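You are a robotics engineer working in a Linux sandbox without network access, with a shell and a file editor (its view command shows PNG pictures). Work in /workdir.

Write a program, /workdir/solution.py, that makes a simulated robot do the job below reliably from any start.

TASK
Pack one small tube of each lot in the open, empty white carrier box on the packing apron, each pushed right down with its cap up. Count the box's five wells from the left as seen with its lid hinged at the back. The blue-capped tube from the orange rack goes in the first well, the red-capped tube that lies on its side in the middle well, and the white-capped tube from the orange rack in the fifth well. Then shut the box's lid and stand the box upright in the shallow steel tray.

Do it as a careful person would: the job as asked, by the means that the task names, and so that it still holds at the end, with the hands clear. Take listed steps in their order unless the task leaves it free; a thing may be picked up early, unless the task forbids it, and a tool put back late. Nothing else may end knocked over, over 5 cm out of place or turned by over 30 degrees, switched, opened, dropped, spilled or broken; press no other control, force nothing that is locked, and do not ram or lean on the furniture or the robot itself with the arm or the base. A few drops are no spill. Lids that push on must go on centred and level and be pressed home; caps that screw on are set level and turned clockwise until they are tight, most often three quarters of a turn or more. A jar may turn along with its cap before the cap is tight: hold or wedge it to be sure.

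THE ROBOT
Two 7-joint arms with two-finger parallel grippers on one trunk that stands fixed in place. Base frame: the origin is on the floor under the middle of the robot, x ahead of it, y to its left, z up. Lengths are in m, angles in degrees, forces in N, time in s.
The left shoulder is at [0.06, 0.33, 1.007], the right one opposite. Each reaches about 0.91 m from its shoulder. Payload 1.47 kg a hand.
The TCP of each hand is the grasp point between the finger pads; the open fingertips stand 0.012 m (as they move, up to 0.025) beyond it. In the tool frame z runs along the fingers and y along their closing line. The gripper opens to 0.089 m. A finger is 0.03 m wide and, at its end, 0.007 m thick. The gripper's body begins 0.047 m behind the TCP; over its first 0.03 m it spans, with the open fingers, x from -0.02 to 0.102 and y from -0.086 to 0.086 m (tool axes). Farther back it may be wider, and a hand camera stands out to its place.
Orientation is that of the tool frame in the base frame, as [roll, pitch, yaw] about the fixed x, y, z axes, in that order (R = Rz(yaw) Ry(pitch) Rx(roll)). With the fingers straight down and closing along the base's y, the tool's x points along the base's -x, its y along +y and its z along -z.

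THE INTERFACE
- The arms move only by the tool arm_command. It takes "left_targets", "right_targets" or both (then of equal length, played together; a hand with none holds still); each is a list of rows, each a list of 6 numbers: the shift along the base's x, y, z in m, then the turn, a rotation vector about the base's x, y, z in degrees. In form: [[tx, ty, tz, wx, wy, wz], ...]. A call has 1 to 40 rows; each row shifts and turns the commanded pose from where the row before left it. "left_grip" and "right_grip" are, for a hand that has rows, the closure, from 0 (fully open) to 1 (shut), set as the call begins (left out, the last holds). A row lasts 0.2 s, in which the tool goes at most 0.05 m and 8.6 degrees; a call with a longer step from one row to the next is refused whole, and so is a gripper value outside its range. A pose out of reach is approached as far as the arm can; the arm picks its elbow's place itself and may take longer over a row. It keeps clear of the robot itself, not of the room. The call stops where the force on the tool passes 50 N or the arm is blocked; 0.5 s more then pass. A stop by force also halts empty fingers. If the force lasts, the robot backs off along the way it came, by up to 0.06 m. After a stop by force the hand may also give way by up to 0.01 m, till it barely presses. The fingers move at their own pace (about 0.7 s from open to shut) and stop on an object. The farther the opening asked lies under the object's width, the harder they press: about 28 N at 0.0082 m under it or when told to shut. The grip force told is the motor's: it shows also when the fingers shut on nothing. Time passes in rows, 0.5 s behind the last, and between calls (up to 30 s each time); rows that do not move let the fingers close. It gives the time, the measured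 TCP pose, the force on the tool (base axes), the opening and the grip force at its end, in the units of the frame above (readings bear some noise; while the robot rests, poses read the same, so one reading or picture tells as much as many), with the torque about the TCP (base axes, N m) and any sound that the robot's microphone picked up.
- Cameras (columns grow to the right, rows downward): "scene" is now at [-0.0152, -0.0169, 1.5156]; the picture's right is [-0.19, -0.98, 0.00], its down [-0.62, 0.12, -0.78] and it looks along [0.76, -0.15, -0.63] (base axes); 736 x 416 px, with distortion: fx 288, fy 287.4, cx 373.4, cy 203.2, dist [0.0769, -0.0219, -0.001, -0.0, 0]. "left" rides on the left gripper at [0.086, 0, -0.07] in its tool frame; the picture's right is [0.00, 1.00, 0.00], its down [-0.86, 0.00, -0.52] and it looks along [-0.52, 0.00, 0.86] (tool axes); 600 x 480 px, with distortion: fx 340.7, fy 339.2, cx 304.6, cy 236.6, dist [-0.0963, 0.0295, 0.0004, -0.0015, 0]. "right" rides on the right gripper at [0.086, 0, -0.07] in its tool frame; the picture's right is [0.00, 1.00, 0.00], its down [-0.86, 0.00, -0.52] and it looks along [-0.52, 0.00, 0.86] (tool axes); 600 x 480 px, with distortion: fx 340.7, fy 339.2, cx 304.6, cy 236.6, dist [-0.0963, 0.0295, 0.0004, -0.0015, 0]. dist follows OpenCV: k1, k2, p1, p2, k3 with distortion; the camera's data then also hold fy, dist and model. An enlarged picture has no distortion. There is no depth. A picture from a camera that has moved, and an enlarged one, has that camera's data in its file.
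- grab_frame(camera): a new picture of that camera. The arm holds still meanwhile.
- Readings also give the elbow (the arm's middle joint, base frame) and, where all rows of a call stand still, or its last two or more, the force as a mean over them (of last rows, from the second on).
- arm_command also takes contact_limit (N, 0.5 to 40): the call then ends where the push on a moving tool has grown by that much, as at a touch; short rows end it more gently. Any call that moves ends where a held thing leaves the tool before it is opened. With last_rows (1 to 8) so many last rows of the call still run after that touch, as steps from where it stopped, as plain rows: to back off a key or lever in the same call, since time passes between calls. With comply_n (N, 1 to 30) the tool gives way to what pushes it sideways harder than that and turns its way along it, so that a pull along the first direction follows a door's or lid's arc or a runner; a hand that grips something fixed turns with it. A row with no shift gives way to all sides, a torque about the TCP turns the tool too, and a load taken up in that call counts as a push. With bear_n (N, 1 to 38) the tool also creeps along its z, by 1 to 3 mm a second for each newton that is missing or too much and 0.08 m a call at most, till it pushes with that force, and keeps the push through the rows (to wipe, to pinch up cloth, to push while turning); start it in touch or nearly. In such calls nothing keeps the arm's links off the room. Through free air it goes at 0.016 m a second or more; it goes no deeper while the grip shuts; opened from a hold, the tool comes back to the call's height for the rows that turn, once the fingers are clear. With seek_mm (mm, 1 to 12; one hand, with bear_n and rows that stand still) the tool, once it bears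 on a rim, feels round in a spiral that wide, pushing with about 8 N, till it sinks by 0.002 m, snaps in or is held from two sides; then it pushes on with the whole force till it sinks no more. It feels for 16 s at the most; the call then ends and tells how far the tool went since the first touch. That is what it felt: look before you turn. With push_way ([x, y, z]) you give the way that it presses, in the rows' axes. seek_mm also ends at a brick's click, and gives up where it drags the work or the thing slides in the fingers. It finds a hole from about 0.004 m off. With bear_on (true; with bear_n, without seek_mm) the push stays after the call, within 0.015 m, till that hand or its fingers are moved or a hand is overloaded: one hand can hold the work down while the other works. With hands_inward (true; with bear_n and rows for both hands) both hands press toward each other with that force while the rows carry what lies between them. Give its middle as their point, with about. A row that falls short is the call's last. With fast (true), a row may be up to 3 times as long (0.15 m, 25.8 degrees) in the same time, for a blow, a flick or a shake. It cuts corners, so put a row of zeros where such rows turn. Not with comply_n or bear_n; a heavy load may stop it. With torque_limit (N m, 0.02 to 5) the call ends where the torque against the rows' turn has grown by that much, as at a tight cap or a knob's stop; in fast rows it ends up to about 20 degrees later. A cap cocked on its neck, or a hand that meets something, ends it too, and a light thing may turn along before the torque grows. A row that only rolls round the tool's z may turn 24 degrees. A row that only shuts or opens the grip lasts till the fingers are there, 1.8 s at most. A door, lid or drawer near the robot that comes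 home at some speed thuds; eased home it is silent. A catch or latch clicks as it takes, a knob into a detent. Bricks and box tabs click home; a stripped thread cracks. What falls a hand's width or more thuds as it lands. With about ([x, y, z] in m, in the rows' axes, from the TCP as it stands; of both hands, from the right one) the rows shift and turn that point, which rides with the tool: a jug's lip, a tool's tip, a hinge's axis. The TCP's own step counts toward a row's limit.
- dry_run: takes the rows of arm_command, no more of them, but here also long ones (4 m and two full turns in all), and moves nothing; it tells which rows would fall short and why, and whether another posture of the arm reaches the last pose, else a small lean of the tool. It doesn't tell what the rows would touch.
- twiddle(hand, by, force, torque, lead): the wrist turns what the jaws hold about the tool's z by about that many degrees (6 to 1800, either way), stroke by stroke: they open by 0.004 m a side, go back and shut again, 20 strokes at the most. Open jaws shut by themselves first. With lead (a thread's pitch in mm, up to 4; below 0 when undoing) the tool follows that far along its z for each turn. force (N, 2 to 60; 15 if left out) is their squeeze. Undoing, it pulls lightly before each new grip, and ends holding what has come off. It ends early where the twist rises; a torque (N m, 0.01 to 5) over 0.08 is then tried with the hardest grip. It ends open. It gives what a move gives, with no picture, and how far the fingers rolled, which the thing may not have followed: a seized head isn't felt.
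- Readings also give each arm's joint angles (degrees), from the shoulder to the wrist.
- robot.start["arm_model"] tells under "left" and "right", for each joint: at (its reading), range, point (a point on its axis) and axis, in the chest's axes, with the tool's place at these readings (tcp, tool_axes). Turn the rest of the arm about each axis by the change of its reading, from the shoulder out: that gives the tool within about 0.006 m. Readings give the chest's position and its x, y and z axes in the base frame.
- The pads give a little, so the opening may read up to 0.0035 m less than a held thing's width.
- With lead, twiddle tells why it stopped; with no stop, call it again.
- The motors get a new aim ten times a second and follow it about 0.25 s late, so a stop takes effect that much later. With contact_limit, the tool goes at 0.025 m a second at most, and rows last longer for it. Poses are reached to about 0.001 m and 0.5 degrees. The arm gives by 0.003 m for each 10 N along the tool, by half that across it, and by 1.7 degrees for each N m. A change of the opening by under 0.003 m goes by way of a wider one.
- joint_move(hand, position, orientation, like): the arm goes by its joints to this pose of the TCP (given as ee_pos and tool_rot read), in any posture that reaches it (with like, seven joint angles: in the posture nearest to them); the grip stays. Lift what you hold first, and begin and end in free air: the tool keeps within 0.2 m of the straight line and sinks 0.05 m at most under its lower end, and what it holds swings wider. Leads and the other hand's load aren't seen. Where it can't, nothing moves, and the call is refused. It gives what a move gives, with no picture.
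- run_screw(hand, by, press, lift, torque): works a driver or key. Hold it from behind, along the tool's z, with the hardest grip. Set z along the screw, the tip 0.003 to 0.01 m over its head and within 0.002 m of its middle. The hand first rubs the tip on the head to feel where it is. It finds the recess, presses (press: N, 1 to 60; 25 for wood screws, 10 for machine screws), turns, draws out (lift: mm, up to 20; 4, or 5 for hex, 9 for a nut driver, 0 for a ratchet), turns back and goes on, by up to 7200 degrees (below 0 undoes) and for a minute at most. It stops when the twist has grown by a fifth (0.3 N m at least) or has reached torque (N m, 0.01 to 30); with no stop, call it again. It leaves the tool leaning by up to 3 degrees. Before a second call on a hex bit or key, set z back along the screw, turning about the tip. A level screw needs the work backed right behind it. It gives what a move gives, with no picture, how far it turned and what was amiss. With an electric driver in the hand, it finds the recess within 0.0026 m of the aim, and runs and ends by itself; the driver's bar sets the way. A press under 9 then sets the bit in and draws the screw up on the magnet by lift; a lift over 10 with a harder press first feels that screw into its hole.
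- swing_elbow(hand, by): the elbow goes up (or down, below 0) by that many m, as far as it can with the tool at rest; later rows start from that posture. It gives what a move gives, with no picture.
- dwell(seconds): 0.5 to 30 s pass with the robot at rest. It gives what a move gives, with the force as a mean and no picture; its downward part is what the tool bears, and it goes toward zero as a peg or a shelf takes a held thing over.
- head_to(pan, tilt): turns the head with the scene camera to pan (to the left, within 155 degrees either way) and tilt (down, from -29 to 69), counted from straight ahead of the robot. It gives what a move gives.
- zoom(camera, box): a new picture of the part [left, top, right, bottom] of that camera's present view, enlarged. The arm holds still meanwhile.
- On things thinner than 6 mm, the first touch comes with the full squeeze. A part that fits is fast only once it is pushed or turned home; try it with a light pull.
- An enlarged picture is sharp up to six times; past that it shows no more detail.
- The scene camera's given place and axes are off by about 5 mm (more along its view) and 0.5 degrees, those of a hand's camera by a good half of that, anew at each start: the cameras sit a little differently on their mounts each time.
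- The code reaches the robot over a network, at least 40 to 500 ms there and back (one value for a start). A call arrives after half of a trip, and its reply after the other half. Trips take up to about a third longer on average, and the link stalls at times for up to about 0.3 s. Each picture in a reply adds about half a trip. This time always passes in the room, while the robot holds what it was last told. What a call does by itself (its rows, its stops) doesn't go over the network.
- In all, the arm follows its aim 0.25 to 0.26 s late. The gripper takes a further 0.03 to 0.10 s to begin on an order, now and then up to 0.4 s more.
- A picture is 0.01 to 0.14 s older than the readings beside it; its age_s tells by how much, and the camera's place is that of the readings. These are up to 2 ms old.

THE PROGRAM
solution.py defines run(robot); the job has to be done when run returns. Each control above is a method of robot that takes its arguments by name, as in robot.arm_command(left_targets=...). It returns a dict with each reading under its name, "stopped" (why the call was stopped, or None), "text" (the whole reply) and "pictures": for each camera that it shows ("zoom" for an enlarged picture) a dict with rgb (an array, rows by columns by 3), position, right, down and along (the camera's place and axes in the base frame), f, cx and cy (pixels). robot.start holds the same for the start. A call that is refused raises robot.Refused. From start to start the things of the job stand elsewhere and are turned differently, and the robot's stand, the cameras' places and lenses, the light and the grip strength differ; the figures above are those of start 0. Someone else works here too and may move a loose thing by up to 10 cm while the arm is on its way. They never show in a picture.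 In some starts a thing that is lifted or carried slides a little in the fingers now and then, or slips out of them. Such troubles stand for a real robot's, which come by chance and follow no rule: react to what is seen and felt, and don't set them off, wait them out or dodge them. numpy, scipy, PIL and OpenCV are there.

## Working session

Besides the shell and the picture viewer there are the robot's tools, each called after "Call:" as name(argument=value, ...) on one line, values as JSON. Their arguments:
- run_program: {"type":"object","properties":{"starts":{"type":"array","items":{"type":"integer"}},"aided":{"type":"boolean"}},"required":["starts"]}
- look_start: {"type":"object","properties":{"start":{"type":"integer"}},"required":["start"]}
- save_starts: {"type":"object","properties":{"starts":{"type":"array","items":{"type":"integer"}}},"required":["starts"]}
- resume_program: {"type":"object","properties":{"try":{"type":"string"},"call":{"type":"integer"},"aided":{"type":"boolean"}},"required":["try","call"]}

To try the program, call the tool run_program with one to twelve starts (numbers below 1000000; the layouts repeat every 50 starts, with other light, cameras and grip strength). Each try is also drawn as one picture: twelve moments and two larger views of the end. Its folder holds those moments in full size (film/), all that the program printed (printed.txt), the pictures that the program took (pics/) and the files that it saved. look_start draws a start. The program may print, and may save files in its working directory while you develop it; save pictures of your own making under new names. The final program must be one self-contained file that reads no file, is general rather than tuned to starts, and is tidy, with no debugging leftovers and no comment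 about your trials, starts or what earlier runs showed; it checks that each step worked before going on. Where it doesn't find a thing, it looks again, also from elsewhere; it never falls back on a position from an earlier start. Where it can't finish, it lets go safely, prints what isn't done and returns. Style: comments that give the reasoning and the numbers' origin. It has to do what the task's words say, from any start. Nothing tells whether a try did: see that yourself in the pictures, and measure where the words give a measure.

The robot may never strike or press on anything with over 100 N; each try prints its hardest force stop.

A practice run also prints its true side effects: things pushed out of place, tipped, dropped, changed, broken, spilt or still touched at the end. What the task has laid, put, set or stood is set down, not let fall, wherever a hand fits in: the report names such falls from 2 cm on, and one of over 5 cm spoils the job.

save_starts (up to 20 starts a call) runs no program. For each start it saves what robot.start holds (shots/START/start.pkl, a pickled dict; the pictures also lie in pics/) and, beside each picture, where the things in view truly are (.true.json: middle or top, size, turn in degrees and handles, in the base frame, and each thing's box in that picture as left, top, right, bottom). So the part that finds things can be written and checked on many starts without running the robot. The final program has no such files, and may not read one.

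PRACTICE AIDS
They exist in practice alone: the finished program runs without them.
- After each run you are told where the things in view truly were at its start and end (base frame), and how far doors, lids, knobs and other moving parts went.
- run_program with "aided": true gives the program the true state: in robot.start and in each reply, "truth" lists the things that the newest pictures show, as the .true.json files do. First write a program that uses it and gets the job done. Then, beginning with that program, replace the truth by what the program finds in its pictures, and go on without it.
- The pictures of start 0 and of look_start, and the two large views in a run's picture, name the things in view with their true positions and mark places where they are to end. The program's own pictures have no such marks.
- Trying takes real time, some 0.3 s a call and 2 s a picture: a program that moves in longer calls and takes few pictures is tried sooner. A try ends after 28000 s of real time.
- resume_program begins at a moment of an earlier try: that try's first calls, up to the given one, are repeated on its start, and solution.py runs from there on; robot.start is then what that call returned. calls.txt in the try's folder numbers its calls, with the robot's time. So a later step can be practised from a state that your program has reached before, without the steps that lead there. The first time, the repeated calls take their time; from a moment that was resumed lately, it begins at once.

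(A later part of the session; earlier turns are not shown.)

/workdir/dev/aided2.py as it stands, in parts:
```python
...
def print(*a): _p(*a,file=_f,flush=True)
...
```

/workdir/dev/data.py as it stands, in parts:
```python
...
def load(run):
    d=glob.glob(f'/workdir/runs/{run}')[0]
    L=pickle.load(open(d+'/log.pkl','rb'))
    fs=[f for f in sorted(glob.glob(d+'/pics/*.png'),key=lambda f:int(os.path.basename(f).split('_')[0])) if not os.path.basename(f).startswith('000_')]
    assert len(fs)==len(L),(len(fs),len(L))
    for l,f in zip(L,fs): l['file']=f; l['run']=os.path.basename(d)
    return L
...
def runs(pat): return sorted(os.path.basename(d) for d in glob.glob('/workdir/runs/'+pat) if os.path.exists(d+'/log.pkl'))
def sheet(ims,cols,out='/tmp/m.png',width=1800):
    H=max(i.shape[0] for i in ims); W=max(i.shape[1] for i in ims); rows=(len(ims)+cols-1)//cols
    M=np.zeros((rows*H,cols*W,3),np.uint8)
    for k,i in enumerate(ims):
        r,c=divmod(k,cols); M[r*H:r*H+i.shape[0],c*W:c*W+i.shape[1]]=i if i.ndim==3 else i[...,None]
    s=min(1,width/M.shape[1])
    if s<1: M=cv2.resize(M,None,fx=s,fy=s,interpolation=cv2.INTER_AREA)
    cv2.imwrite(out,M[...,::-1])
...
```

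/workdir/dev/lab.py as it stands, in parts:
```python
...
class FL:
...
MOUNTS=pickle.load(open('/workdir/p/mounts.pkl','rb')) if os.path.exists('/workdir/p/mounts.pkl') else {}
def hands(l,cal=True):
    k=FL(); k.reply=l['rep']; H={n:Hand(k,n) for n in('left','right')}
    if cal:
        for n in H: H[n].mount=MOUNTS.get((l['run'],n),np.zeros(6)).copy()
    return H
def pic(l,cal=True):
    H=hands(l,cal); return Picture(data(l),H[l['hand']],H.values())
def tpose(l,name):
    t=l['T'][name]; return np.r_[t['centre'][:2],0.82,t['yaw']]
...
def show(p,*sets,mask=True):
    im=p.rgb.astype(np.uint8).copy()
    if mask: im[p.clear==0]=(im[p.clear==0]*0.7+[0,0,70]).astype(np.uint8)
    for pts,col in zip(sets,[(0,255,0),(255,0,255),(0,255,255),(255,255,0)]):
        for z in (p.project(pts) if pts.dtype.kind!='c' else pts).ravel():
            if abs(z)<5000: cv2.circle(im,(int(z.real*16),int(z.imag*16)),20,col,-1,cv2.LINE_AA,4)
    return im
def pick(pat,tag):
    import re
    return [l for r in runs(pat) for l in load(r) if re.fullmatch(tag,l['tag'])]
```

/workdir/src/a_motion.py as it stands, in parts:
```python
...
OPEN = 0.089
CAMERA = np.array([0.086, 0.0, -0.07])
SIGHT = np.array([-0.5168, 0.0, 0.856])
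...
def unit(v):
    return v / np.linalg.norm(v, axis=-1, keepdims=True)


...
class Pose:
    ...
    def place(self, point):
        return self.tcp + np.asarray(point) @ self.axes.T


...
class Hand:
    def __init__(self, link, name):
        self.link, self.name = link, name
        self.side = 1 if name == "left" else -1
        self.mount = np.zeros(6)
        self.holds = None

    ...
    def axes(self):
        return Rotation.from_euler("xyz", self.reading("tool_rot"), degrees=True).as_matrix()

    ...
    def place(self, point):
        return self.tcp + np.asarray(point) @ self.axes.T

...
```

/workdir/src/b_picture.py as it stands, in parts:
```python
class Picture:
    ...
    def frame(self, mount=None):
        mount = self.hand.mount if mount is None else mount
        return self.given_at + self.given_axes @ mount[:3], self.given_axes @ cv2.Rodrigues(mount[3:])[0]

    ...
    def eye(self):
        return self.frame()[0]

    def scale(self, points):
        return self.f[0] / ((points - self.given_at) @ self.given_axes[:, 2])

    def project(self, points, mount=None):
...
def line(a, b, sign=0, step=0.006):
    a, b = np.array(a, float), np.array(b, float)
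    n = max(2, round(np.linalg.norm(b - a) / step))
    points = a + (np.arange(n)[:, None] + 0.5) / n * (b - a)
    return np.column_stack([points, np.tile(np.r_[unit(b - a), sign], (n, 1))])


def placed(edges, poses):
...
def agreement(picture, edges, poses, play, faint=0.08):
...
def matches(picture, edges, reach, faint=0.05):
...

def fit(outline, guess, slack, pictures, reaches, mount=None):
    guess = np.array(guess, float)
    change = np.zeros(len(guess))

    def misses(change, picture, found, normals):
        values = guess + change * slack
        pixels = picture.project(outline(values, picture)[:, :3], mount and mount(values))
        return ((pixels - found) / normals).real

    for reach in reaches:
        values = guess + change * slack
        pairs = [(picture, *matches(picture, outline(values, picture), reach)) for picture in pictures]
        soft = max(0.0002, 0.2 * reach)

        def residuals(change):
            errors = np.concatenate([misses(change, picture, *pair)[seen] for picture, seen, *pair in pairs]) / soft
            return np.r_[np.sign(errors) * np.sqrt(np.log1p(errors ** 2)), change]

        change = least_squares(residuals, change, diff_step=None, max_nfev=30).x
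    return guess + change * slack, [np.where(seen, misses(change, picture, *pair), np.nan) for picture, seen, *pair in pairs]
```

View /tmp/m.png

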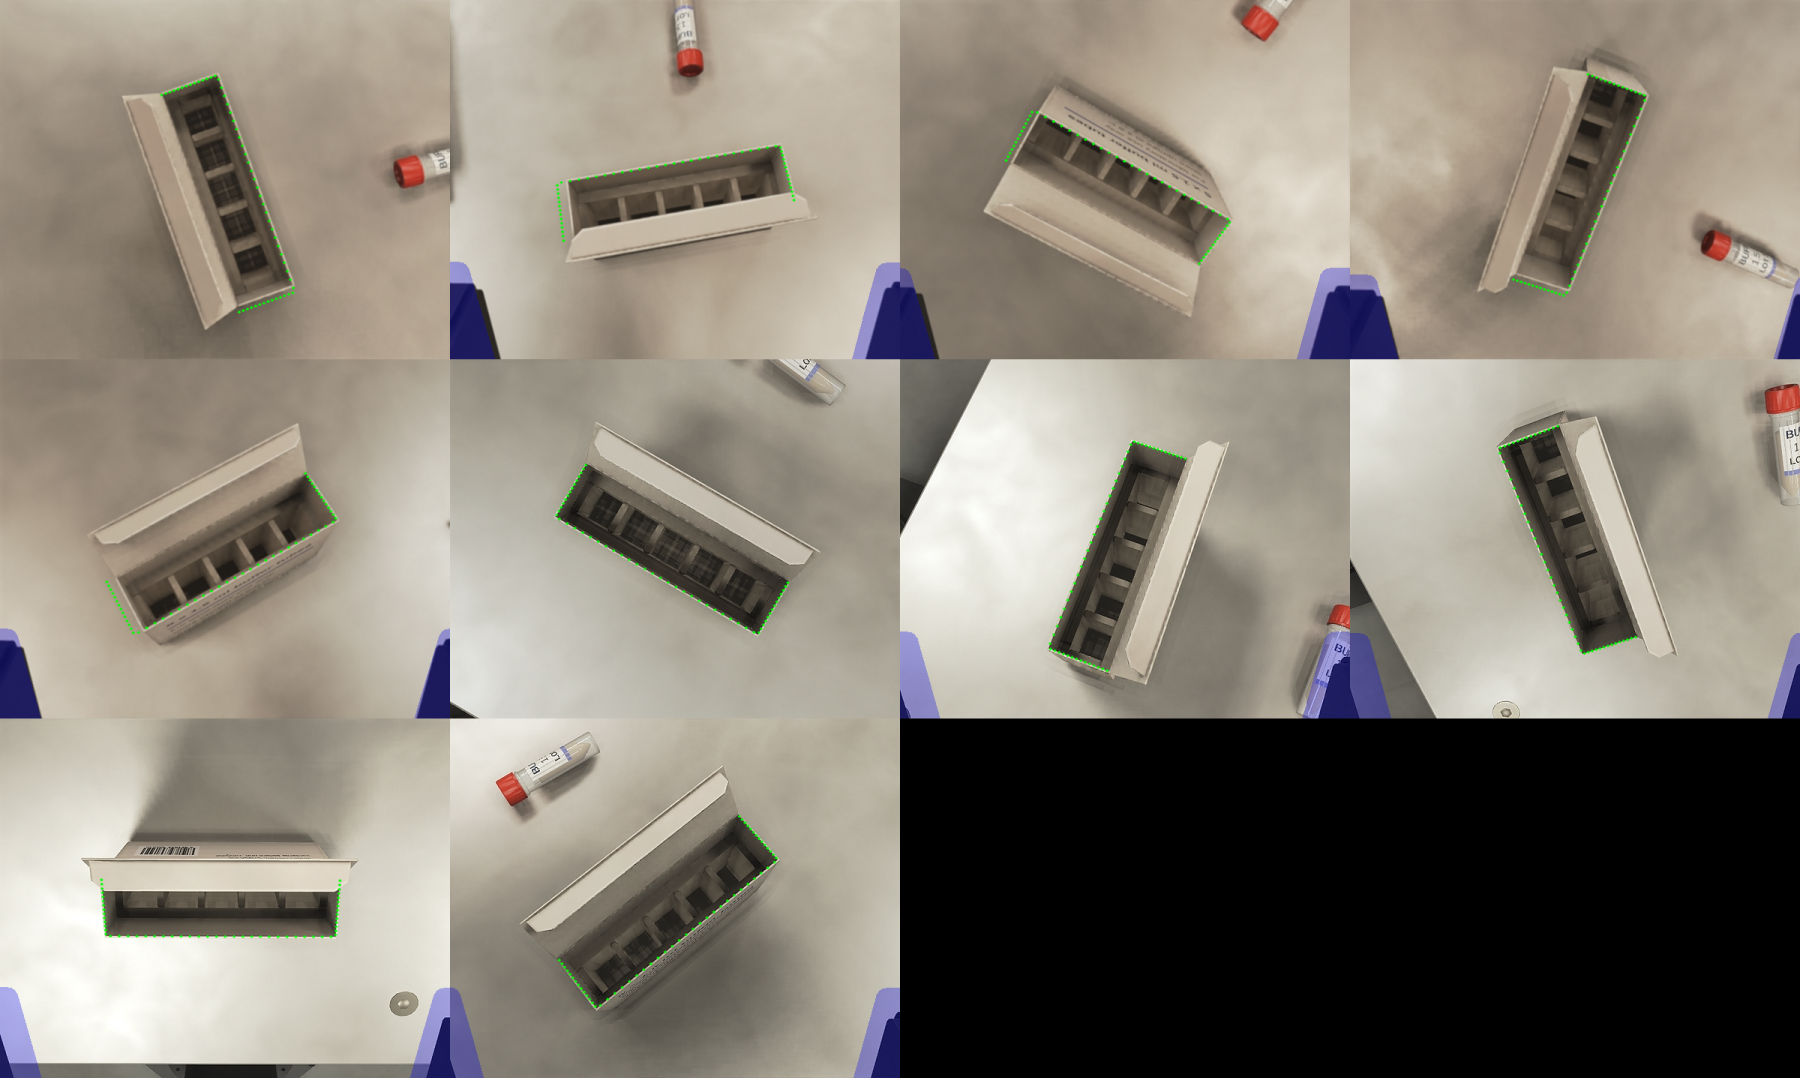

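```bash
cd /workdir && python3 - <<'EOF'
s=open('src/b_picture.py').read()
a=s.index('def fit(')
s=s[:a]+'''def fit(outline, guess, slack, pictures, reaches):
    guess, slack = np.array(guess, float), np.array(slack, float)
    change = np.zeros(len(guess))

    def misses(change, picture, found, normals):
        return ((picture.project(outline(guess + change * slack, picture)[:, :3]) - found) / normals).real

    for reach in reaches:
        pairs = [(picture, *matches(picture, outline(guess + change * slack, picture), reach)) for picture in pictures]
        soft = max(0.0002, 0.2 * reach)

        def residuals(change):
            errors = np.concatenate([misses(change, picture, *pair)[seen] for picture, seen, *pair in pairs]) / soft
            return np.r_[np.sign(errors) * np.sqrt(np.log1p(errors ** 2)), change]

        change = least_squares(residuals, change, max_nfev=30).x
    return guess + change * slack, np.array([seen & (np.abs(misses(change, picture, *pair)) < 2 * soft) for picture, seen, *pair in pairs])


def around(pose, *spans):
    ticks = [np.arange(-round(span / step), round(span / step) + 1) * step for span, step in spans]
    return pose + np.stack(np.meshgrid(*ticks, indexing="ij"), -1).reshape(-1, len(spans))
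'''
open('src/b_picture.py','w').write(s)
EOF
cat > /tmp/t.py <<'EOF'
exec(open('/workdir/dev/lab.py').read())
def rim(a=0.0395,b=0.0105,z=0.051):
    return np.vstack([line((a,-b,z),(-a,-b,z),-1,0.003),line((-a,-b,z),(-a,b,z),-1,0.0015),line((a,b,z),(a,-b,z),-1,0.0015)])
def world(edges,pose):
    P,T=placed(edges,pose); return np.column_stack([P,T,edges[:,6]])
E=rim(); OBS={}
for r in runs('01[23]_*'):
  for tag in ('cal_left','cal_right'):
    L=pick(r,tag)
    if not L: continue
    V=[]
    for l in L:
        p=pic(l,False); pose=tpose(l,'carrier box')
        c=around(pose,(0.012,0.001),(0.012,0.001),(0.009,0.003),(0,1))
        s=agreement(p,E[::2],c,0.001); g=c[s.argmax()]
        v,m=fit(lambda v,p:world(E,v),g,[0.01,0.01,0.01,5],[p],(0.002,0.001,0.0006))
        m=m[0]; p.rgb=p.light=p.clear=None
        V.append((l,p,v,[m[:26].mean(),m[26:40].mean(),m[40:].mean()]))
    OBS[r,tag[4:]]=V
    print(r,tag,[np.round(min(v[3]),1) for v in V])
pickle.dump({k:[(l,v,q) for l,p,v,q in V] for k,V in OBS.items()},open('/workdir/p/obs.pkl','wb'))
EOF
time python3 /tmp/t.py | sed 's/np.float64//g'
```

```text
012_start0 cal_left [(1.0), (1.0), (1.0), (1.0), (0.7)]
012_start0 cal_right [(1.0), (1.0), (1.0), (1.0), (1.0)]
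012_start12 cal_left [(1.0), (1.0), (1.0), (1.0), (0.9)]
012_start16 cal_left [(1.0), (1.0), (0.9), (1.0), (1.0)]
012_start16 cal_right [(1.0), (1.0), (1.0), (1.0), (1.0)]
012_start5 cal_left [(1.0), (1.0), (1.0), (1.0), (0.7)]
012_start5 cal_right [(1.0), (1.0), (1.0), (1.0), (1.0)]
013_start1 cal_left [(1.0), (0.9), (1.0), (1.0), (1.0)]
013_start1 cal_right [(1.0), (1.0), (1.0), (0.9), (1.0)]
013_start10 cal_left [(0.9), (0.9), (1.0), (0.9), (1.0)]
013_start10 cal_right [(1.0), (1.0), (1.0), (0.9), (1.0)]
013_start11 cal_left [(1.0), (1.0), (1.0), (1.0), (1.0)]
013_start11 cal_right [(1.0), (1.0), (1.0), (0.8), (1.0)]
013_start12 cal_left [(0.9), (1.0), (0.9), (1.0), (0.9)]
013_start12 cal_right [(1.0), (1.0), (1.0), (0.8), (1.0)]
013_start13 cal_left [(1.0), (0.9), (1.0), (1.0), (0.9)]
013_start13 cal_right [(1.0), (1.0), (1.0), (0.9), (1.0)]
013_start2 cal_left [(1.0), (1.0), (1.0), (1.0), (1.0)]
013_start2 cal_right [(1.0), (1.0), (1.0), (0.9), (1.0)]
013_start3 cal_left [(1.0), (0.9), (1.0), (1.0), (0.8)]
013_start3 cal_right [(1.0), (1.0), (1.0), (0.8), (1.0)]
013_start4 cal_left [(1.0), (1.0), (1.0)]
013_start4 cal_right [(1.0), (1.0), (1.0), (0.9), (1.0)]
013_start6 cal_left [(1.0), (1.0), (0.7), (1.0), (0.9)]
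013_start6 cal_right [(1.0), (1.0), (1.0), (0.9), (1.0)]
013_start7 cal_left [(1.0), (0.9), (1.0), (1.0), (1.0)]
013_start8 cal_left [(0.9), (1.0), (0.9), (1.0), (0.9)]
013_start8 cal_right [(1.0), (1.0), (1.0), (0.8), (1.0)]
013_start9 cal_left [(0.9), (1.0), (1.0), (0.8), (1.0)]
013_start9 cal_right [(1.0), (1.0), (1.0), (0.9), (1.0)]
real	0m30.777s
user	0m28.887s
sys	0m1.674s
```

```bash
cd /workdir && cat > /tmp/t.py <<'EOF'
exec(open('/workdir/dev/lab.py').read())
OBS=pickle.load(open('p/obs.pkl','rb'))
C=lambda a=0.0395:np.array([[a,-0.0105,0.051,1,0,0,0],[-a,-0.0105,0.051,1,0,0,0],[-a,0.0,0.051,1,0,0,0],[a,0,0.051,1,0,0,0]])
def bundle(V,zs,free=()):
    P=[pic(l,False) for l,v,q in V]; seen=[p.project(placed(C(),v)[0]) for p,(l,v,q) in zip(P,V)]
    g=np.mean([v for l,v,q in V],0); g[2]=0.82
    sl=np.array([0.01,0.01,zs,5,0.003,0.003,0.005,0.006,0.006,0.006,0.001 if 'a' in free else 1e-7,0.01 if 'f' in free else 1e-7])
    def res(x,prior=True):
        y=x*sl; pts=placed(C(0.0395+y[10]),g+y[:4])[0]; e=[]
        for p,s in zip(P,seen):
            c=p.project(np.array([p.frame(y[4:10])[0]+p.frame(y[4:10])[1]@(p.given_axes.T@NOM)]),y[4:10]) if 0 else p.centre[0]+1j*p.centre[1]
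            e.append(((p.project(pts,y[4:10])-c)*(1+y[11])+c-s)/p.scale(pts))
        e=np.concatenate(e); e=np.r_[e.real,e.imag]
        return np.r_[e/0.0002,x] if prior else e
    x=least_squares(res,np.zeros(12)).x; y=x*sl
    return g+y[:4],y[4:10],y[10:],res(x,False)
M={}
for zs,free in ((0.02,()),(0.0003,()),(0.0003,'a'),(0.0003,'af')):
  print(zs,free); A=[]
  for k,V in OBS.items():
    b,m,ex,e=bundle(V,zs,free); d=b-tpose(V[0][0],'carrier box')
    A.append(np.r_[1000*d[:3],d[3],1000*m[:3],np.degrees(m[3:]),1000*ex,1000*e.std()])
    if zs<0.01 and not free: M[k]=m; print('  ',k,A[-1])
  A=np.array(A); print('mean',A.mean(0)); print('std ',A.std(0))
pickle.dump(M,open('p/mounts.pkl','wb'))
EOF
time python3 /tmp/t.py
```

```text
0.02 ()
mean [ 0.01  0.05 -0.4   0.09  0.35 -0.77 -0.32 -0.05 -0.06  0.01 -0.   -0.    0.18]
std  [0.73 0.74 0.42 0.25 1.71 2.6  3.32 0.57 0.41 0.15 0.   0.   0.14]
0.0003 ()
   ('012_start0', 'left') [-0.28  0.67  0.46 -0.13 -2.41 -0.34 -4.9   0.44  0.    0.22 -0.   -0.    0.17]
   ('012_start0', 'right') [-0.38 -0.34 -0.4   0.29 -0.83 -1.73 -2.21  0.08  0.14 -0.01 -0.   -0.    0.11]
   ('012_start12', 'left') [-1.52 -0.59  0.02  0.2  -4.52 -1.31 -3.38  0.18  1.48 -0.14 -0.   -0.    0.36]
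   ('012_start16', 'left') [ 1.3  -0.81  0.03  0.28 -1.04 -2.42  1.19  0.1  -0.22  0.01 -0.   -0.    0.04]
   ('012_start16', 'right') [ 0.19  0.29 -0.59  0.09  0.55  2.16 -1.23  0.02 -0.09 -0.05 -0.   -0.    0.06]
   ('012_start5', 'left') [-0.51 -0.83 -0.15 -0.22 -2.12  2.64  2.6   0.05  0.14  0.02 -0.    0.    0.11]
   ('012_start5', 'right') [ 0.23  0.52 -0.44 -0.1   0.23  0.86 -0.83 -0.09 -0.03 -0.06 -0.   -0.    0.08]
   ('013_start1', 'left') [-0.4   1.77 -0.1   0.17 -0.97 -2.8  -7.72  0.06 -0.06  0.05  0.   -0.    0.27]
   ('013_start1', 'right') [-0.45  0.21 -0.25  0.65 -1.43 -1.54  3.26 -0.41  0.31 -0.11  0.    0.    0.17]
   ('013_start10', 'left') [ 0.36  0.49 -0.59 -0.43  0.58 -2.8  -0.23 -1.24 -0.02  0.06 -0.   -0.    0.44]
   ('013_start10', 'right') [-0.16 -0.15 -0.62 -0.21  2.59 -2.27  3.81  0.13 -0.34  0.02 -0.    0.    0.1 ]
   ('013_start11', 'left') [ 0.24 -1.42 -0.47  0.1   0.53  0.77  2.5   0.3  -0.32 -0.33  0.   -0.    0.27]
   ('013_start11', 'right') [ 0.3   0.35 -0.07  0.62  0.96  1.01 -5.8   0.05 -0.64 -0.26 -0.   -0.    0.16]
   ('013_start12', 'left') [-1.59 -0.18 -0.27 -0.02  1.28 -6.37 -3.76 -1.43 -0.17  0.18 -0.   -0.    0.48]
   ('013_start12', 'right') [ 0.3  -0.24 -0.87  0.28  0.61 -0.17  2.61 -0.12 -0.13 -0.06 -0.   -0.    0.19]
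   ('013_start13', 'left') [ 0.93  1.   -0.13  0.22  2.28  0.06  2.04  0.1   0.27 -0.06 -0.   -0.    0.08]
   ('013_start13', 'right') [-0.35 -0.3  -0.34 -0.05  0.2   1.75  2.68  0.36 -0.69  0.02  0.   -0.    0.08]
   ('013_start2', 'left') [-0.74  1.23 -0.13  0.48  2.02 -4.55 -3.89  0.06 -0.14 -0.   -0.   -0.    0.04]
   ('013_start2', 'right') [ 0.32  0.13 -0.42 -0.15 -0.98  1.02  3.28 -0.17 -0.01  0.08  0.    0.    0.1 ]
   ('013_start3', 'left') [-0.1   1.17 -0.33 -0.03  0.49 -2.05  0.31 -0.3  -0.27 -0.25  0.    0.    0.22]
   ('013_start3', 'right') [-0.25 -0.22 -0.71  0.08  1.31 -0.09  4.07  0.18 -0.22  0.   -0.   -0.    0.17]
   ('013_start4', 'left') [ 0.46 -0.96  0.01 -0.01 -0.7  -2.15 -1.85 -0.02  0.51 -0.   -0.   -0.    0.04]
   ('013_start4', 'right') [ 0.05  0.16 -0.7  -0.21  1.84 -1.29 -0.14 -0.15 -0.26 -0.12 -0.   -0.    0.14]
   ('013_start6', 'left') [ 1.    0.38 -0.21  0.31  2.63  0.44 -4.54 -0.11 -0.05  0.08 -0.   -0.    0.09]
   ('013_start6', 'right') [-0.28  0.52 -0.21  0.27  0.15  2.07 -0.7  -0.11 -0.19  0.05 -0.   -0.    0.13]
   ('013_start7', 'left') [ 1.46 -0.69 -0.05  0.06  0.74 -0.76  4.66 -0.26  0.56  0.06  0.   -0.    0.19]
   ('013_start8', 'left') [-1.4  -0.73 -0.33  0.09  1.7   7.45  1.54  2.09 -0.3   0.37 -0.   -0.    0.52]
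   ('013_start8', 'right') [ 0.78  0.07 -0.1   0.23 -0.98 -3.71 -5.28 -0.34 -0.2   0.19 -0.   -0.    0.11]
   ('013_start9', 'left') [ 0.5  -0.96 -1.05 -0.02  3.66 -3.75 -0.03 -0.86 -0.68  0.26 -0.   -0.    0.46]
   ('013_start9', 'right') [ 0.41  0.99 -0.03 -0.19  1.97 -2.46 -0.56  0.02 -0.11  0.12 -0.    0.    0.11]
mean [ 0.01  0.05 -0.3   0.09  0.35 -0.74 -0.42 -0.05 -0.06  0.01 -0.   -0.    0.18]
std  [0.73 0.74 0.31 0.25 1.71 2.59 3.28 0.57 0.41 0.15 0.   0.   0.14]
0.0003 a
mean [ 0.02  0.05 -0.3   0.09  0.33 -0.74  0.72 -0.05 -0.06  0.01 -0.25 -0.    0.18]
std  [0.76 0.75 0.3  0.25 1.69 2.53 4.11 0.57 0.41 0.15 0.58 0.   0.12]
0.0003 af
mean [ 0.02  0.05 -0.27  0.09  0.32 -0.75  1.92 -0.05 -0.05  0.01 -0.15 -9.13  0.16]
std  [ 0.75  0.75  0.28  0.25  1.69  2.47  5.55  0.57  0.41  0.15  0.44 15.57  0.1 ]
real	0m38.891s
user	0m36.122s
sys	0m2.682s
```

```bash
cd /workdir && cat > /tmp/t.py <<'EOF'
exec(open('/workdir/dev/lab.py').read())
OBS=pickle.load(open('p/obs.pkl','rb'))
for k in [('013_start8','left'),('013_start12','left'),('013_start10','left'),('013_start2','left'),('012_start16','left'),('013_start8','right')]:
    print(k,OBS[k][0][0]['T']['carrier box'])
    for l,v,q in OBS[k]:
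        H=hands(l); h=H[l['hand']]; p=pic(l); tp=tpose(l,'carrier box')
        print('  moved since reply',1000*(p.given_at-h.place(CAMERA)),np.degrees(np.arccos(np.clip(p.given_axes[:,2]@h.axes@unit(SIGHT),-1,1))).round(2),'age',l['cam']['age_s'],'est-truth in cam',1000*(v-tp)[:3]@p.given_axes,np.round(v[3]-tp[3],2),np.round(q,1))
EOF
time python3 /tmp/t.py; sed -n 1,30p runs/013_start8/calls.txt | cut -c1-150
```

```text
('013_start8', 'left') {'name': 'carrier box', 'centre': [0.667, 0.042, 0.845], 'size': [0.08, 0.022, 0.051], 'yaw': 170.0, 'tilt': 0, 'foot_top_z': [0.82, 0.871]}
  moved since reply [-0.96  0.22 -1.77] 0.15 age 0.038 est-truth in cam [0.55 2.03 7.23] 0.37 [1.  0.9 1. ]
  moved since reply [-1.56 -1.37 -0.65] 0.1 age 0.019 est-truth in cam [ 0.46 -1.97 -2.32] 0.4 [1. 1. 1.]
  moved since reply [-1.48 -0.71 -0.35] 0.07 age 0.041 est-truth in cam [ 0.84 -1.15 -2.96] 0.33 [1.  1.  0.9]
  moved since reply [-0.87 -1.27  0.27] 0.02 age 0.019 est-truth in cam [-0.39  0.74 -2.68] 0.42 [1. 1. 1.]
  moved since reply [-0.97  0.03 -0.13] 0.18 age 0.024 est-truth in cam [-1.49  0.6  -3.23] 0.38 [1.  0.9 1. ]
('013_start12', 'left') {'name': 'carrier box', 'centre': [0.673, 0.123, 0.845], 'size': [0.08, 0.022, 0.051], 'yaw': 123.0, 'tilt': 0, 'foot_top_z': [0.82, 0.871]}
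  moved since reply [-0.87  0.27 -0.05] 0.04 age 0.107 est-truth in cam [ 0.17  1.67 10.73] 0.11 [1.  1.  0.9]
  moved since reply [-1.34  0.39 -0.39] 0.08 age 0.101 est-truth in cam [0.89 1.63 3.16] 0.26 [1. 1. 1.]
  moved since reply [-0.84  0.13 -0.32] 0.04 age 0.08 est-truth in cam [0.61 2.15 3.65] -0.07 [1.  1.  0.9]
  moved since reply [-1.04 -0.15 -0.17] 0.07 age 0.097 est-truth in cam [-0.87  3.4   3.61] -0.0 [1. 1. 1.]
  moved since reply [-1.49  0.64 -0.65] 0.05 age 0.099 est-truth in cam [-2.49  2.65  3.08] 0.14 [1.  1.  0.9]
('013_start10', 'left') {'name': 'carrier box', 'centre': [0.628, 0.105, 0.845], 'size': [0.08, 0.022, 0.051], 'yaw': -47.0, 'tilt': 0, 'foot_top_z': [0.82, 0.871]}
  moved since reply [ 0.69  1.33 -0.86] 0.06 age 0.046 est-truth in cam [-0.86 -2.56  7.5 ] -0.38 [1.  0.9 1. ]
  moved since reply [ 0.66  0.82 -0.73] 0.06 age 0.022 est-truth in cam [-0.77 -0.41 -0.35] -0.42 [1.  1.  0.9]
  moved since reply [-0.07  0.65 -0.12] 0.05 age 0.026 est-truth in cam [-1.08 -1.08  0.06] -0.46 [1. 1. 1.]
  moved since reply [ 0.32  0.8  -0.51] 0.06 age 0.032 est-truth in cam [-1.03 -1.92 -0.31] -0.47 [1.  0.9 1. ]
  moved since reply [-0.16  0.19 -0.95] 0.1 age 0.042 est-truth in cam [-0.52 -1.29  0.31] -0.47 [1. 1. 1.]
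('013_start2', 'left') {'name': 'carrier box', 'centre': [0.7, 0.102, 0.845], 'size': [0.08, 0.022, 0.051], 'yaw': 56.0, 'tilt': 0, 'foot_top_z': [0.82, 0.871]}
  moved since reply [-0.09  1.63 -1.82] 0.16 age 0.025 est-truth in cam [-2.35  5.89  4.09] 0.49 [1. 1. 1.]
  moved since reply [-0.66  0.76  0.16] 0.02 age 0.027 est-truth in cam [-0.68  5.88  3.69] 0.45 [1. 1. 1.]
  moved since reply [-1.11  0.66 -0.37] 0.07 age 0.019 est-truth in cam [-1.56  6.03  4.65] 0.49 [1. 1. 1.]
  moved since reply [-0.49  0.21 -0.83] 0.21 age 0.045 est-truth in cam [-2.91  4.96  4.03] 0.48 [1. 1. 1.]
  moved since reply [-1.43  1.17 -0.24] 0.14 age 0.017 est-truth in cam [-2.93  4.09  4.11] 0.45 [1. 1. 1.]
('012_start16', 'left') {'name': 'carrier box', 'centre': [0.606, 0.136, 0.845], 'size': [0.08, 0.022, 0.051], 'yaw': -99.0, 'tilt': 0, 'foot_top_z': [0.82, 0.871]}
  moved since reply [ 1.45 -0.   -0.13] 0.05 age 0.02 est-truth in cam [ 2.35  1.36 -0.83] 0.28 [1. 1. 1.]
  moved since reply [ 0.83 -0.58 -0.11] 0.07 age 0.028 est-truth in cam [ 0.5   1.92 -1.21] 0.27 [1. 1. 1.]
  moved since reply [ 0.9  -1.14 -0.96] 0.01 age 0.019 est-truth in cam [ 2.04  1.31 -1.53] 0.34 [1.  0.9 0.9]
  moved since reply [ 1.31 -0.89  0.06] 0.13 age 0.036 est-truth in cam [ 3.31  2.61 -1.11] 0.21 [1. 1. 1.]
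  moved since reply [ 1.4  -0.75 -0.08] 0.1 age 0.027 est-truth in cam [ 2.04  1.32 -0.81] 0.28 [1. 1. 1.]
('013_start8', 'right') {'name': 'carrier box', 'centre': [0.55, 0.041, 0.845], 'size': [0.08, 0.022, 0.051], 'yaw': -90.0, 'tilt': 0, 'foot_top_z': [0.82, 0.871]}
  moved since reply [ 0.69 -0.37 -0.94] 0.1 age 0.02 est-truth in cam [2.18 1.62 5.6 ] 0.43 [1. 1. 1.]
  moved since reply [ 0.74 -0.3  -1.26] 0.1 age 0.043 est-truth in cam [2.5  2.84 4.94] 0.39 [1. 1. 1.]
  moved since reply [0.83 0.15 0.63] 0.06 age 0.016 est-truth in cam [2.22 2.3  5.49] 0.43 [1. 1. 1.]
  moved since reply [ 0.13  0.44 -0.81] 0.04 age 0.017 est-truth in cam [1.37 1.8  5.11] 0.46 [1.  0.8 0.8]
  moved since reply [ 1.16 -0.94 -0.52] 0.07 age 0.043 est-truth in cam [1.3  2.05 5.47] 0.48 [1. 1. 1.]
1 3.2 s joint_move
2 7.7 s joint_move
3 8.0 s grab_frame
4 8.3 s grab_frame
5 10.0 s joint_move
6 11.5 s arm_command
7 11.7 s zoom
8 14.7 s arm_command
9 14.9 s zoom
10 17.2 s arm_command
11 17.4 s zoom
12 20.4 s arm_command
13 20.6 s zoom
14 22.9 s arm_command
15 23.1 s zoom
16 28.5 s arm_command
17 28.7 s zoom
18 29.9 s arm_command
19 30.8 s arm_command
20 32.7 s arm_command
21 32.9 s grab_frame
22 34.1 s arm_command
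23 35.2 s arm_command
24 38.1 s arm_command
25 38.3 s grab_frame
26 41.1 s arm_command
27 41.3 s grab_frame
28 43.4 s arm_command
29 44.5 s arm_command
30 46.4 s arm_command
real	0m2.386s
user	0m2.423s
sys	0m0.148s
```

```bash
cd /workdir && cat > /tmp/t.py <<'EOF'
exec(open('/workdir/dev/lab.py').read())
for r in runs('013_*')[:8]:
  for hn in('left','right'):
    L=[l for l in load(r) if l['hand']==hn]
    if len(L)<12: continue
    A=[];B=[];Rr=[]
    for l in L:
        h=hands(l)[hn]; A.append(np.c_[h.axes,np.eye(3)]); B.append(l['cam']['position']-h.place(CAMERA))
        G=np.array([l['cam'][k] for k in('right','down','along')]).T; Rr.append(Rotation.from_matrix(h.axes.T@G))
    x=np.linalg.lstsq(np.vstack(A),np.concatenate(B),rcond=None)[0]; e=np.array(B)-np.array(A)@x
    Rr=Rotation.concatenate(Rr); m=Rr.mean(); d=(Rr*m.inv()).as_rotvec(degrees=True)
    print(r,hn,'tool',1000*x[:3],'base',1000*x[3:],'res mad',1000*np.median(np.abs(e),0),'max',1000*np.abs(e).max(),'rot',m.as_euler('xyz',degrees=True),np.median(np.abs(d),0))
    if r=='013_start1' and hn=='left':
        for l,ee,dd in zip(L,e,d): print('     ',l['tag'],1000*ee,dd)
EOF
time python3 /tmp/t.py
```

```text
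013_start1 left tool [0.33 0.03 0.01] base [-0.4   1.11 -0.36] res mad [0.14 0.16 0.16] max 0.9335014127225324 rot [-31.16  -0.02  89.94] [0.03 0.04 0.02]
      survey [ 0.18  0.15 -0.19] [ 0.04 -0.08  0.03]
      cal_left [-0.15 -0.1   0.3 ] [ 0.02 -0.03  0.04]
      cal_left [ 0.05 -0.15 -0.15] [ 0.03  0.   -0.07]
      cal_left [-0.12 -0.93  0.67] [ 0.   -0.07  0.07]
      cal_left [-0.02 -0.03 -0.23] [ 0.03  0.05 -0.01]
      cal_left [-0.19  0.19 -0.03] [0.03 0.09 0.09]
      box_hover [-0.17 -0.19  0.07] [-0.03  0.08 -0.01]
      box_pregrip [ 0.14 -0.02 -0.03] [-0.02  0.04  0.02]
      carry [-0.08  0.02  0.22] [ 0.03  0.06 -0.06]
      carry [-0.16  0.27  0.12] [0.06 0.01 0.02]
      box_left [-0.03  0.19 -0.13] [ 0.05  0.   -0.04]
      held_gate [-0.2   0.16 -0.16] [-0.01  0.02 -0.  ]
      held_hover [-0.    0.16 -0.16] [-0. -0. -0.]
      inserted [-0.1   0.16 -0.16] [-0. -0.  0.]
      held_hover [-0.1   0.16 -0.16] [-0. -0. -0.]
      inserted [-0.    0.16 -0.16] [-0. -0. -0.]
      seated [ 0.23  0.05 -0.23] [-0.06  0.01 -0.01]
      lying [ 0.35 -0.37 -0.48] [-0.07 -0.04 -0.05]
      lying_hover [ 0.15 -0.17 -0.23] [ 0.04 -0.06 -0.02]
      lying_pregrip [-0.01  0.06  0.2 ] [ 0.11 -0.09 -0.03]
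      held_own [-0.08  0.05  0.16] [0.04 0.   0.01]
      carry [-0.22 -0.22 -0.01] [-0.12  0.04 -0.01]
      carry [0.16 0.08 0.21] [-0.1   0.06  0.07]
      held_gate_own [0.36 0.31 0.11] [-0.07  0.06  0.01]
      held_hover_own [ 0.06  0.21 -0.19] [-0.11  0.07  0.03]
      held_gate [-0.21 -0.12  0.05] [-0.02  0.   -0.02]
      held_hover [-0.01  0.18  0.35] [ 0.05 -0.06  0.02]
      inserted [-0.01  0.08  0.35] [ 0.06 -0.06  0.02]
      seated [-0.23 -0.18  0.07] [-0.02 -0.03 -0.01]
      hold_hover [ 0.02 -0.03 -0.2 ] [-0.03 -0.01 -0.02]
      hold [ 0.27 -0.04 -0.01] [-0.   -0.   -0.04]
      shut_hold [ 0.15 -0.13  0.  ] [ 0.08 -0.06 -0.04]
013_start1 right tool [0.03 0.01 0.12] base [-0.07 -0.32 -0.36] res mad [0.11 0.11 0.12] max 0.5777372884071916 rot [-31.12  -0.09  89.98] [0.03 0.06 0.02]
013_start10 left tool [ 0.29 -0.04 -0.07] base [ 0.    0.91 -0.45] res mad [0.14 0.15 0.12] max 2.2854466203963733 rot [-31.09  -0.01  90.01] [0.06 0.04 0.02]
013_start10 right tool [0.23 0.04 0.04] base [-0.25 -0.15 -0.4 ] res mad [0.11 0.14 0.18] max 0.5366552468818689 rot [-31.15   0.05  89.95] [0.02 0.06 0.02]
013_start11 left tool [ 0.31 -0.02  0.05] base [ 0.54 -0.75 -0.35] res mad [0.09 0.14 0.1 ] max 0.6041505872177849 rot [-31.11  -0.07  89.94] [0.05 0.04 0.06]
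013_start11 right tool [0.33 0.   0.02] base [-0.06  0.31 -0.53] res mad [0.19 0.14 0.12] max 0.8958374987534123 rot [-31.12  -0.02  89.88] [0.05 0.04 0.03]
013_start12 left tool [ 0.24 -0.05  0.05] base [-1.32  0.03 -0.34] res mad [0.09 0.13 0.17] max 0.9892265725047391 rot [-31.14   0.01  89.99] [0.03 0.03 0.03]
013_start12 right tool [ 0.4  -0.02 -0.05] base [ 0.17 -0.34 -0.64] res mad [0.16 0.11 0.11] max 1.053242517723587 rot [-31.18   0.    90.01] [0.03 0.03 0.03]
013_start13 left tool [ 0.12 -0.09 -0.03] base [ 0.86  1.2  -0.38] res mad [0.18 0.2  0.16] max 1.6772119120421756 rot [-31.13  -0.02  90.04] [0.04 0.05 0.04]
013_start13 right tool [ 0.38  0.24 -0.08] base [-0.59  0.02 -0.67] res mad [0.16 0.2  0.14] max 1.2176649279385718 rot [-31.08   0.01  89.99] [0.02 0.04 0.04]
013_start2 left tool [ 0.28 -0.13  0.05] base [-0.67  1.05 -0.34] res mad [0.17 0.17 0.25] max 1.5850518721264328 rot [-31.18  -0.03  90.01] [0.05 0.05 0.03]
013_start2 right tool [0.06 0.05 0.24] base [-0.07 -0.31 -0.22] res mad [0.1  0.17 0.11] max 0.8572504104007277 rot [-31.12  -0.04  90.  ] [0.04 0.03 0.03]
013_start3 left tool [0.28 0.08 0.28] base [-0.44  1.05 -0.22] res mad [0.12 0.17 0.15] max 1.163492862258655 rot [-31.17  -0.03  90.03] [0.05 0.05 0.06]
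013_start3 right tool [ 0.91  0.22 -0.09] base [-0.71 -0.13 -0.9 ] res mad [0.29 0.29 0.21] max 1.6135364251030535 rot [-31.05  -0.    89.96] [0.05 0.04 0.05]
013_start4 left tool [ 0.27 -0.04  0.16] base [ 0.19 -0.92 -0.23] res mad [0.21 0.2  0.23] max 1.0152662498524625 rot [-31.1   -0.01  90.04] [0.05 0.03 0.03]
013_start4 right tool [ 1.32 -0.02 -1.63] base [ 0.01  0.11 -2.46] res mad [0.22 0.32 0.23] max 3.2146546547586836 rot [-31.1    0.1   90.05] [0.05 0.06 0.03]
real	0m1.574s
user	0m1.573s
sys	0m0.155s
```

```bash
cd /workdir && python3 - <<'EOF'
s=open('src/b_picture.py').read()
s=s.replace("return self.given_at + self.given_axes @ mount[:3], self","return self.given_at - self.hand.bias + self.given_axes @ mount[:3], self")
open('src/b_picture.py','w').write(s)
s=open('src/a_motion.py').read()
s=s.replace("CAMERA = np.array([0.086, 0.0, -0.07])","CAMERA = np.array([0.0863, 0.0, -0.07])")
s=s.replace("self.mount = np.zeros(6)","self.mount, self.bias = np.zeros(6), np.zeros(3)")
open('src/a_motion.py','w').write(s)
s=open('dev/lab.py').read()
s=s.replace("    if cal:\n","    for n in H: H[n].bias=bias(l['run'],n)\n    if cal:\n")
s=s.replace("def hands(","""_B={}
def bias(r,n):
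    if (r,n) not in _B:
        d=[]
        for l in load(r):
            if l['hand']==n:
                k=FL(); k.reply=l['rep']; d.append(l['cam']['position']-Hand(k,n).place(CAMERA))
        _B[r,n]=np.median(d,0)
    return _B[r,n]
def hands(""")
open('dev/lab.py','w').write(s)
EOF
cat > /tmp/t.py <<'EOF'
exec(open('/workdir/dev/lab.py').read())
def rim(a=0.0395,b=0.0105,z=0.051):
    return np.vstack([line((a,-b,z),(-a,-b,z),-1,0.003),line((-a,-b,z),(-a,b,z),-1,0.0015),line((a,b,z),(a,-b,z),-1,0.0015)])
def world(edges,pose):
    P,T=placed(edges,pose); return np.column_stack([P,T,edges[:,6]])
E=rim(); C=E[[0,25,39,40]]
def bundle(P,sights,g,zs):
    seen=[p.project(placed(C,v)[0]) for p,v in zip(P,sights)]
    sl=np.array([0.01,0.01,zs,5,0.003,0.003,0.005,0.006,0.006,0.006])
    def res(x,prior=True):
        y=x*sl; pts=placed(C,g+y[:4])[0]
        e=np.concatenate([(p.project(pts,y[4:])-s)/p.scale(pts) for p,s in zip(P,seen)])
        e=np.r_[e.real,e.imag]/0.0002
        return np.r_[np.sign(e)*np.sqrt(np.log1p(e**2)),x] if prior else e*0.0002
    x=least_squares(res,np.zeros(10)).x; y=x*sl
    return g+y[:4],y[4:],res(x,False)
OBS=pickle.load(open('p/obs.pkl','rb')); M={}
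for zs in (0.02,0.0002):
  A=[]
  for k,V in OBS.items():
    H=hands(V[0][0],False); h=H[k[1]]; P=[pic(l,False) for l,v,q in V]
    for p in P: p.hand=h
    sights=[v-np.r_[h.bias,0] for l,v,q in V]; g=np.median(sights,0); g[2]=0.82
    for it in range(2):
        b,m,e=bundle(P,sights,g,zs); h.mount=m
        if it==0: sights=[fit(lambda v,p:world(E,v),b,[0.01,0.01,0.01,5],[p],(0.001,0.0006))[0] for p in P]
    d=b-tpose(V[0][0],'carrier box'); M[k]=m
    A.append(np.r_[1000*d[:3],d[3],1000*m[:3],np.degrees(m[3:]),1000*e.std()])
    if zs>0.01: print('  ',k,A[-1])
  A=np.array(A); print('mean',A.mean(0)); print('std ',A.std(0))
pickle.dump(M,open('p/mounts.pkl','wb'))
EOF
time python3 /tmp/t.py
```

```text
   ('012_start0', 'left') [-0.45 -0.44  0.63  0.03 -2.16 -0.71 -4.77  0.34 -0.06  0.07  0.2 ]
   ('012_start0', 'right') [-0.06 -0.12 -0.06  0.3  -0.92 -1.7  -1.99  0.08  0.17 -0.03  0.1 ]
   ('012_start12', 'left') [-0.74 -2.21  0.05 -0.16  0.3   0.97 -3.13  0.87  0.5  -0.03  0.49]
   ('012_start16', 'left') [ 0.45 -0.23  0.38  0.29 -1.05 -2.41  1.2   0.11 -0.22  0.    0.04]
   ('012_start16', 'right') [ 0.32 -0.13 -0.4   0.04  0.54  2.18 -1.01  0.01 -0.08 -0.01  0.05]
   ('012_start5', 'left') [ 0.05  0.09  0.14 -0.19 -2.12  2.53  2.51  0.03  0.16 -0.01  0.11]
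   ('012_start5', 'right') [-0.15  0.39 -0.17 -0.15  0.2   0.88 -0.66 -0.09 -0.02 -0.03  0.07]
   ('013_start1', 'left') [-0.16  0.6   0.29  0.32 -2.35 -2.72 -7.7   0.07  0.31 -0.1   0.31]
   ('013_start1', 'right') [-0.36  0.63  0.27  0.65 -1.17 -1.42  3.22 -0.37  0.22 -0.05  0.17]
   ('013_start10', 'left') [ 0.31 -0.52 -0.49 -0.36 -0.71  0.24  0.83 -0.28  0.4  -0.04  0.12]
   ('013_start10', 'right') [ 0.09  0.06 -0.36 -0.22  2.45 -2.23  3.98  0.14 -0.31  0.03  0.1 ]
   ('013_start11', 'left') [-0.06 -0.81 -0.34 -0.09 -0.14  0.05  2.82  0.15 -0.16 -0.11  0.32]
   ('013_start11', 'right') [ 0.12 -0.05  0.21  0.4   0.11  0.72 -5.44 -0.07 -0.44 -0.06  0.22]
   ('013_start12', 'left') [-0.41 -0.1  -0.29  0.07  0.34 -2.95 -2.51 -0.4   0.16  0.08  0.23]
   ('013_start12', 'right') [ 0.07  0.07 -0.76  0.24  0.29  0.12  2.98 -0.03 -0.04 -0.03  0.2 ]
   ('013_start13', 'left') [-0.03 -0.24  0.23  0.18  2.31  0.    2.07  0.08  0.25 -0.04  0.09]
   ('013_start13', 'right') [ 0.18 -0.1   0.05  0.    0.12  1.68  2.84  0.35 -0.66 -0.    0.08]
   ('013_start2', 'left') [-0.17  0.27  0.23  0.49  2.05 -4.57 -3.86  0.05 -0.15 -0.01  0.05]
   ('013_start2', 'right') [ 0.38  0.51 -0.02 -0.11 -0.83  0.97  3.41 -0.19 -0.06  0.04  0.1 ]
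   ('013_start3', 'left') [ 0.57  0.47  0.31  0.   -0.13 -1.31 -0.02 -0.08 -0.14 -0.15  0.27]
   ('013_start3', 'right') [ 0.02  0.03 -0.3   0.15  0.91  0.03  4.15  0.24 -0.11 -0.05  0.18]
   ('013_start4', 'left') [ 0.25  0.13  0.32 -0.01 -0.71 -2.12 -1.95 -0.01  0.5   0.01  0.04]
   ('013_start4', 'right') [ 0.01 -0.25 -0.42 -0.16  1.78 -1.28  0.   -0.15 -0.25 -0.13  0.13]
   ('013_start6', 'left') [-0.28 -0.16  0.17  0.36  2.56  0.42 -4.45 -0.12 -0.03  0.04  0.09]
   ('013_start6', 'right') [ 0.23  0.36  0.28  0.28 -0.15  2.22 -0.69 -0.05 -0.12  0.05  0.14]
   ('013_start7', 'left') [-0.16  0.25  0.22  0.15  1.68 -1.    4.65 -0.35  0.3  -0.03  0.23]
   ('013_start8', 'left') [-0.08 -0.11  0.21  0.29  0.57  1.46  2.96  0.18  0.07  0.1   0.06]
   ('013_start8', 'right') [ 0.38  0.28  0.44  0.33 -0.95 -3.66 -5.23 -0.32 -0.22  0.09  0.11]
   ('013_start9', 'left') [-0.14 -0.03 -1.29  0.2   0.86 -1.32  1.24 -0.09  0.21 -0.02  0.1 ]
   ('013_start9', 'right') [ 0.35  0.58  0.43 -0.08  2.06 -2.53 -0.59 -0.01 -0.14  0.03  0.11]
mean [ 0.02 -0.03 -0.    0.11  0.19 -0.58 -0.17  0.    0.   -0.01  0.15]
std  [0.29 0.53 0.41 0.23 1.35 1.81 3.28 0.25 0.26 0.06 0.1 ]
mean [ 0.01 -0.02  0.01  0.1   0.22 -0.61 -0.19 -0.01 -0.01 -0.01  0.16]
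std  [0.29 0.52 0.13 0.23 1.35 1.83 3.2  0.26 0.26 0.06 0.1 ]
real	0m51.205s
user	0m50.782s
sys	0m0.555s
```

```bash
cd /workdir && cat >> dev/lab.py <<'EOF'
def world(edges,pose):
    P,T=placed(edges,pose); return np.column_stack([P,T,edges[:,6]])
EOF
cat > /tmp/t.py <<'EOF'
exec(open('/workdir/dev/lab.py').read())
def rim(a=0.0395,b=0.0105,z=0.051):
    return np.vstack([line((a,-b,z),(-a,-b,z),-1,0.003),line((-a,-b,z),(-a,b,z),-1,0.0015),line((a,b,z),(a,-b,z),-1,0.0015)])
E=rim()
def lid(x):
    cv,cz,a,tv,tz,hv,hz=x
    return np.vstack([line((a,cv,cz),(-a,cv,cz),0,0.003),line((0.034,tv,tz),(-0.034,tv,tz),1,0.003),line((a,hv,hz),(a,cv,cz),0,0.002),line((-a,hv,hz),(-a,cv,cz),0,0.002)])
ims=[]
for r in ['013_start2','013_start13','012_start16','013_start6']:
    L=pick(r,'cal_right'); P=[pic(l) for l in L]
    b,m=fit(lambda v,p:world(E,v),tpose(L[0],'carrier box'),[0.01,0.01,0.0001,5],P,(0.002,0.001))
    x,m=fit(lambda v,p:world(lid(v),b),[0.0215,0.070,0.04,0.0125,0.074,0.011,0.051],[0.003]*7,P,(0.002,0.0015,0.001,0.0006))
    print(1000*x,m[:,:27].mean(1),m[:,27:50].mean(1),m[:,50:].mean(1))
    if len(ims)<6: ims+=[show(p,world(E,b)[:,:3],world(lid(x),b)[:,:3]) for p in P[:5]]
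sheet(ims[:6],3)
EOF
time python3 /tmp/t.py
```

```text
[21.76 69.9  40.03 13.54 73.77 10.59 51.25] [1.   0.78 1.   1.   1.  ] [1. 1. 1. 1. 1.] [0.95 0.64 0.64 0.45 0.77]
[21.78 70.13 40.15 13.52 74.08 10.73 51.16] [0.59 0.96 0.96 0.85 1.  ] [1. 1. 1. 1. 1.] [0.91 0.64 0.68 0.5  0.59]Traceback (most recent call last):
  File "/tmp/t.py", line 12, in <module>
    x,m=fit(lambda v,p:world(lid(v),b),[0.0215,0.070,0.04,0.0125,0.074,0.011,0.051],[0.003]*7,P,(0.002,0.0015,0.001,0.0006))
        ~~~^^^^^^^^^^^^^^^^^^^^^^^^^^^^^^^^^^^^^^^^^^^^^^^^^^^^^^^^^^^^^^^^^^^^^^^^^^^^^^^^^^^^^^^^^^^^^^^^^^^^^^^^^^^^^^^^^
  File "/workdir/src/b_picture.py", line 140, in fit
    change = least_squares(residuals, change, max_nfev=30).x
             ~~~~~~~~~~~~~^^^^^^^^^^^^^^^^^^^^^^^^^^^^^^^^
    return func(*args, **kwargs)
    result = trf(vector_fun.fun, vector_fun.jac, x0, f0, J0, lb, ub, ftol, xtol,
                 gtol, max_nfev, x_scale, loss_function, tr_solver,
                 tr_options.copy(), verbose, callback=callback_wrapped)
    return trf_no_bounds(
        fun, jac, x0, f0, J0, ftol, xtol, gtol, max_nfev, x_scale,
        loss_function, tr_solver, tr_options, verbose, callback=callback)
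    f_new = fun(x_new)
    self._update_fun()
    ~~~~~~~~~~~~~~~~^^
    self.f = self.fun_wrapped(xp_copy(self.x))
             ~~~~~~~~~~~~~~~~^^^^^^^^^^^^^^^^^
    return np.atleast_1d(self.fun(x))
                         ~~~~~~~~^^^
    return self.f(x, *self.args, **self.kwargs)
           ~~~~~~^^^^^^^^^^^^^^^^^^^^^^^^^^^^^^
  File "/workdir/src/b_picture.py", line 137, in residuals
    errors = np.concatenate([misses(change, picture, *pair)[seen] for picture, seen, *pair in pairs]) / soft
                             ~~~~~~^^^^^^^^^^^^^^^^^^^^^^^^
  File "/workdir/src/b_picture.py", line 130, in misses
    return ((picture.project(outline(guess + change * slack, picture)[:, :3]) - found) / normals).real
             ~~~~~~~~~~~~~~~~~~~~~~~~~~~~~~~~~~~~~~~~~~~~~~~~~~~~~~~~~~~~~~~~~^~~~~~~
ValueError: operands could not be broadcast together with shapes (70,) (72,) 

real	0m6.983s
user	0m6.810s
sys	0m0.369s
```

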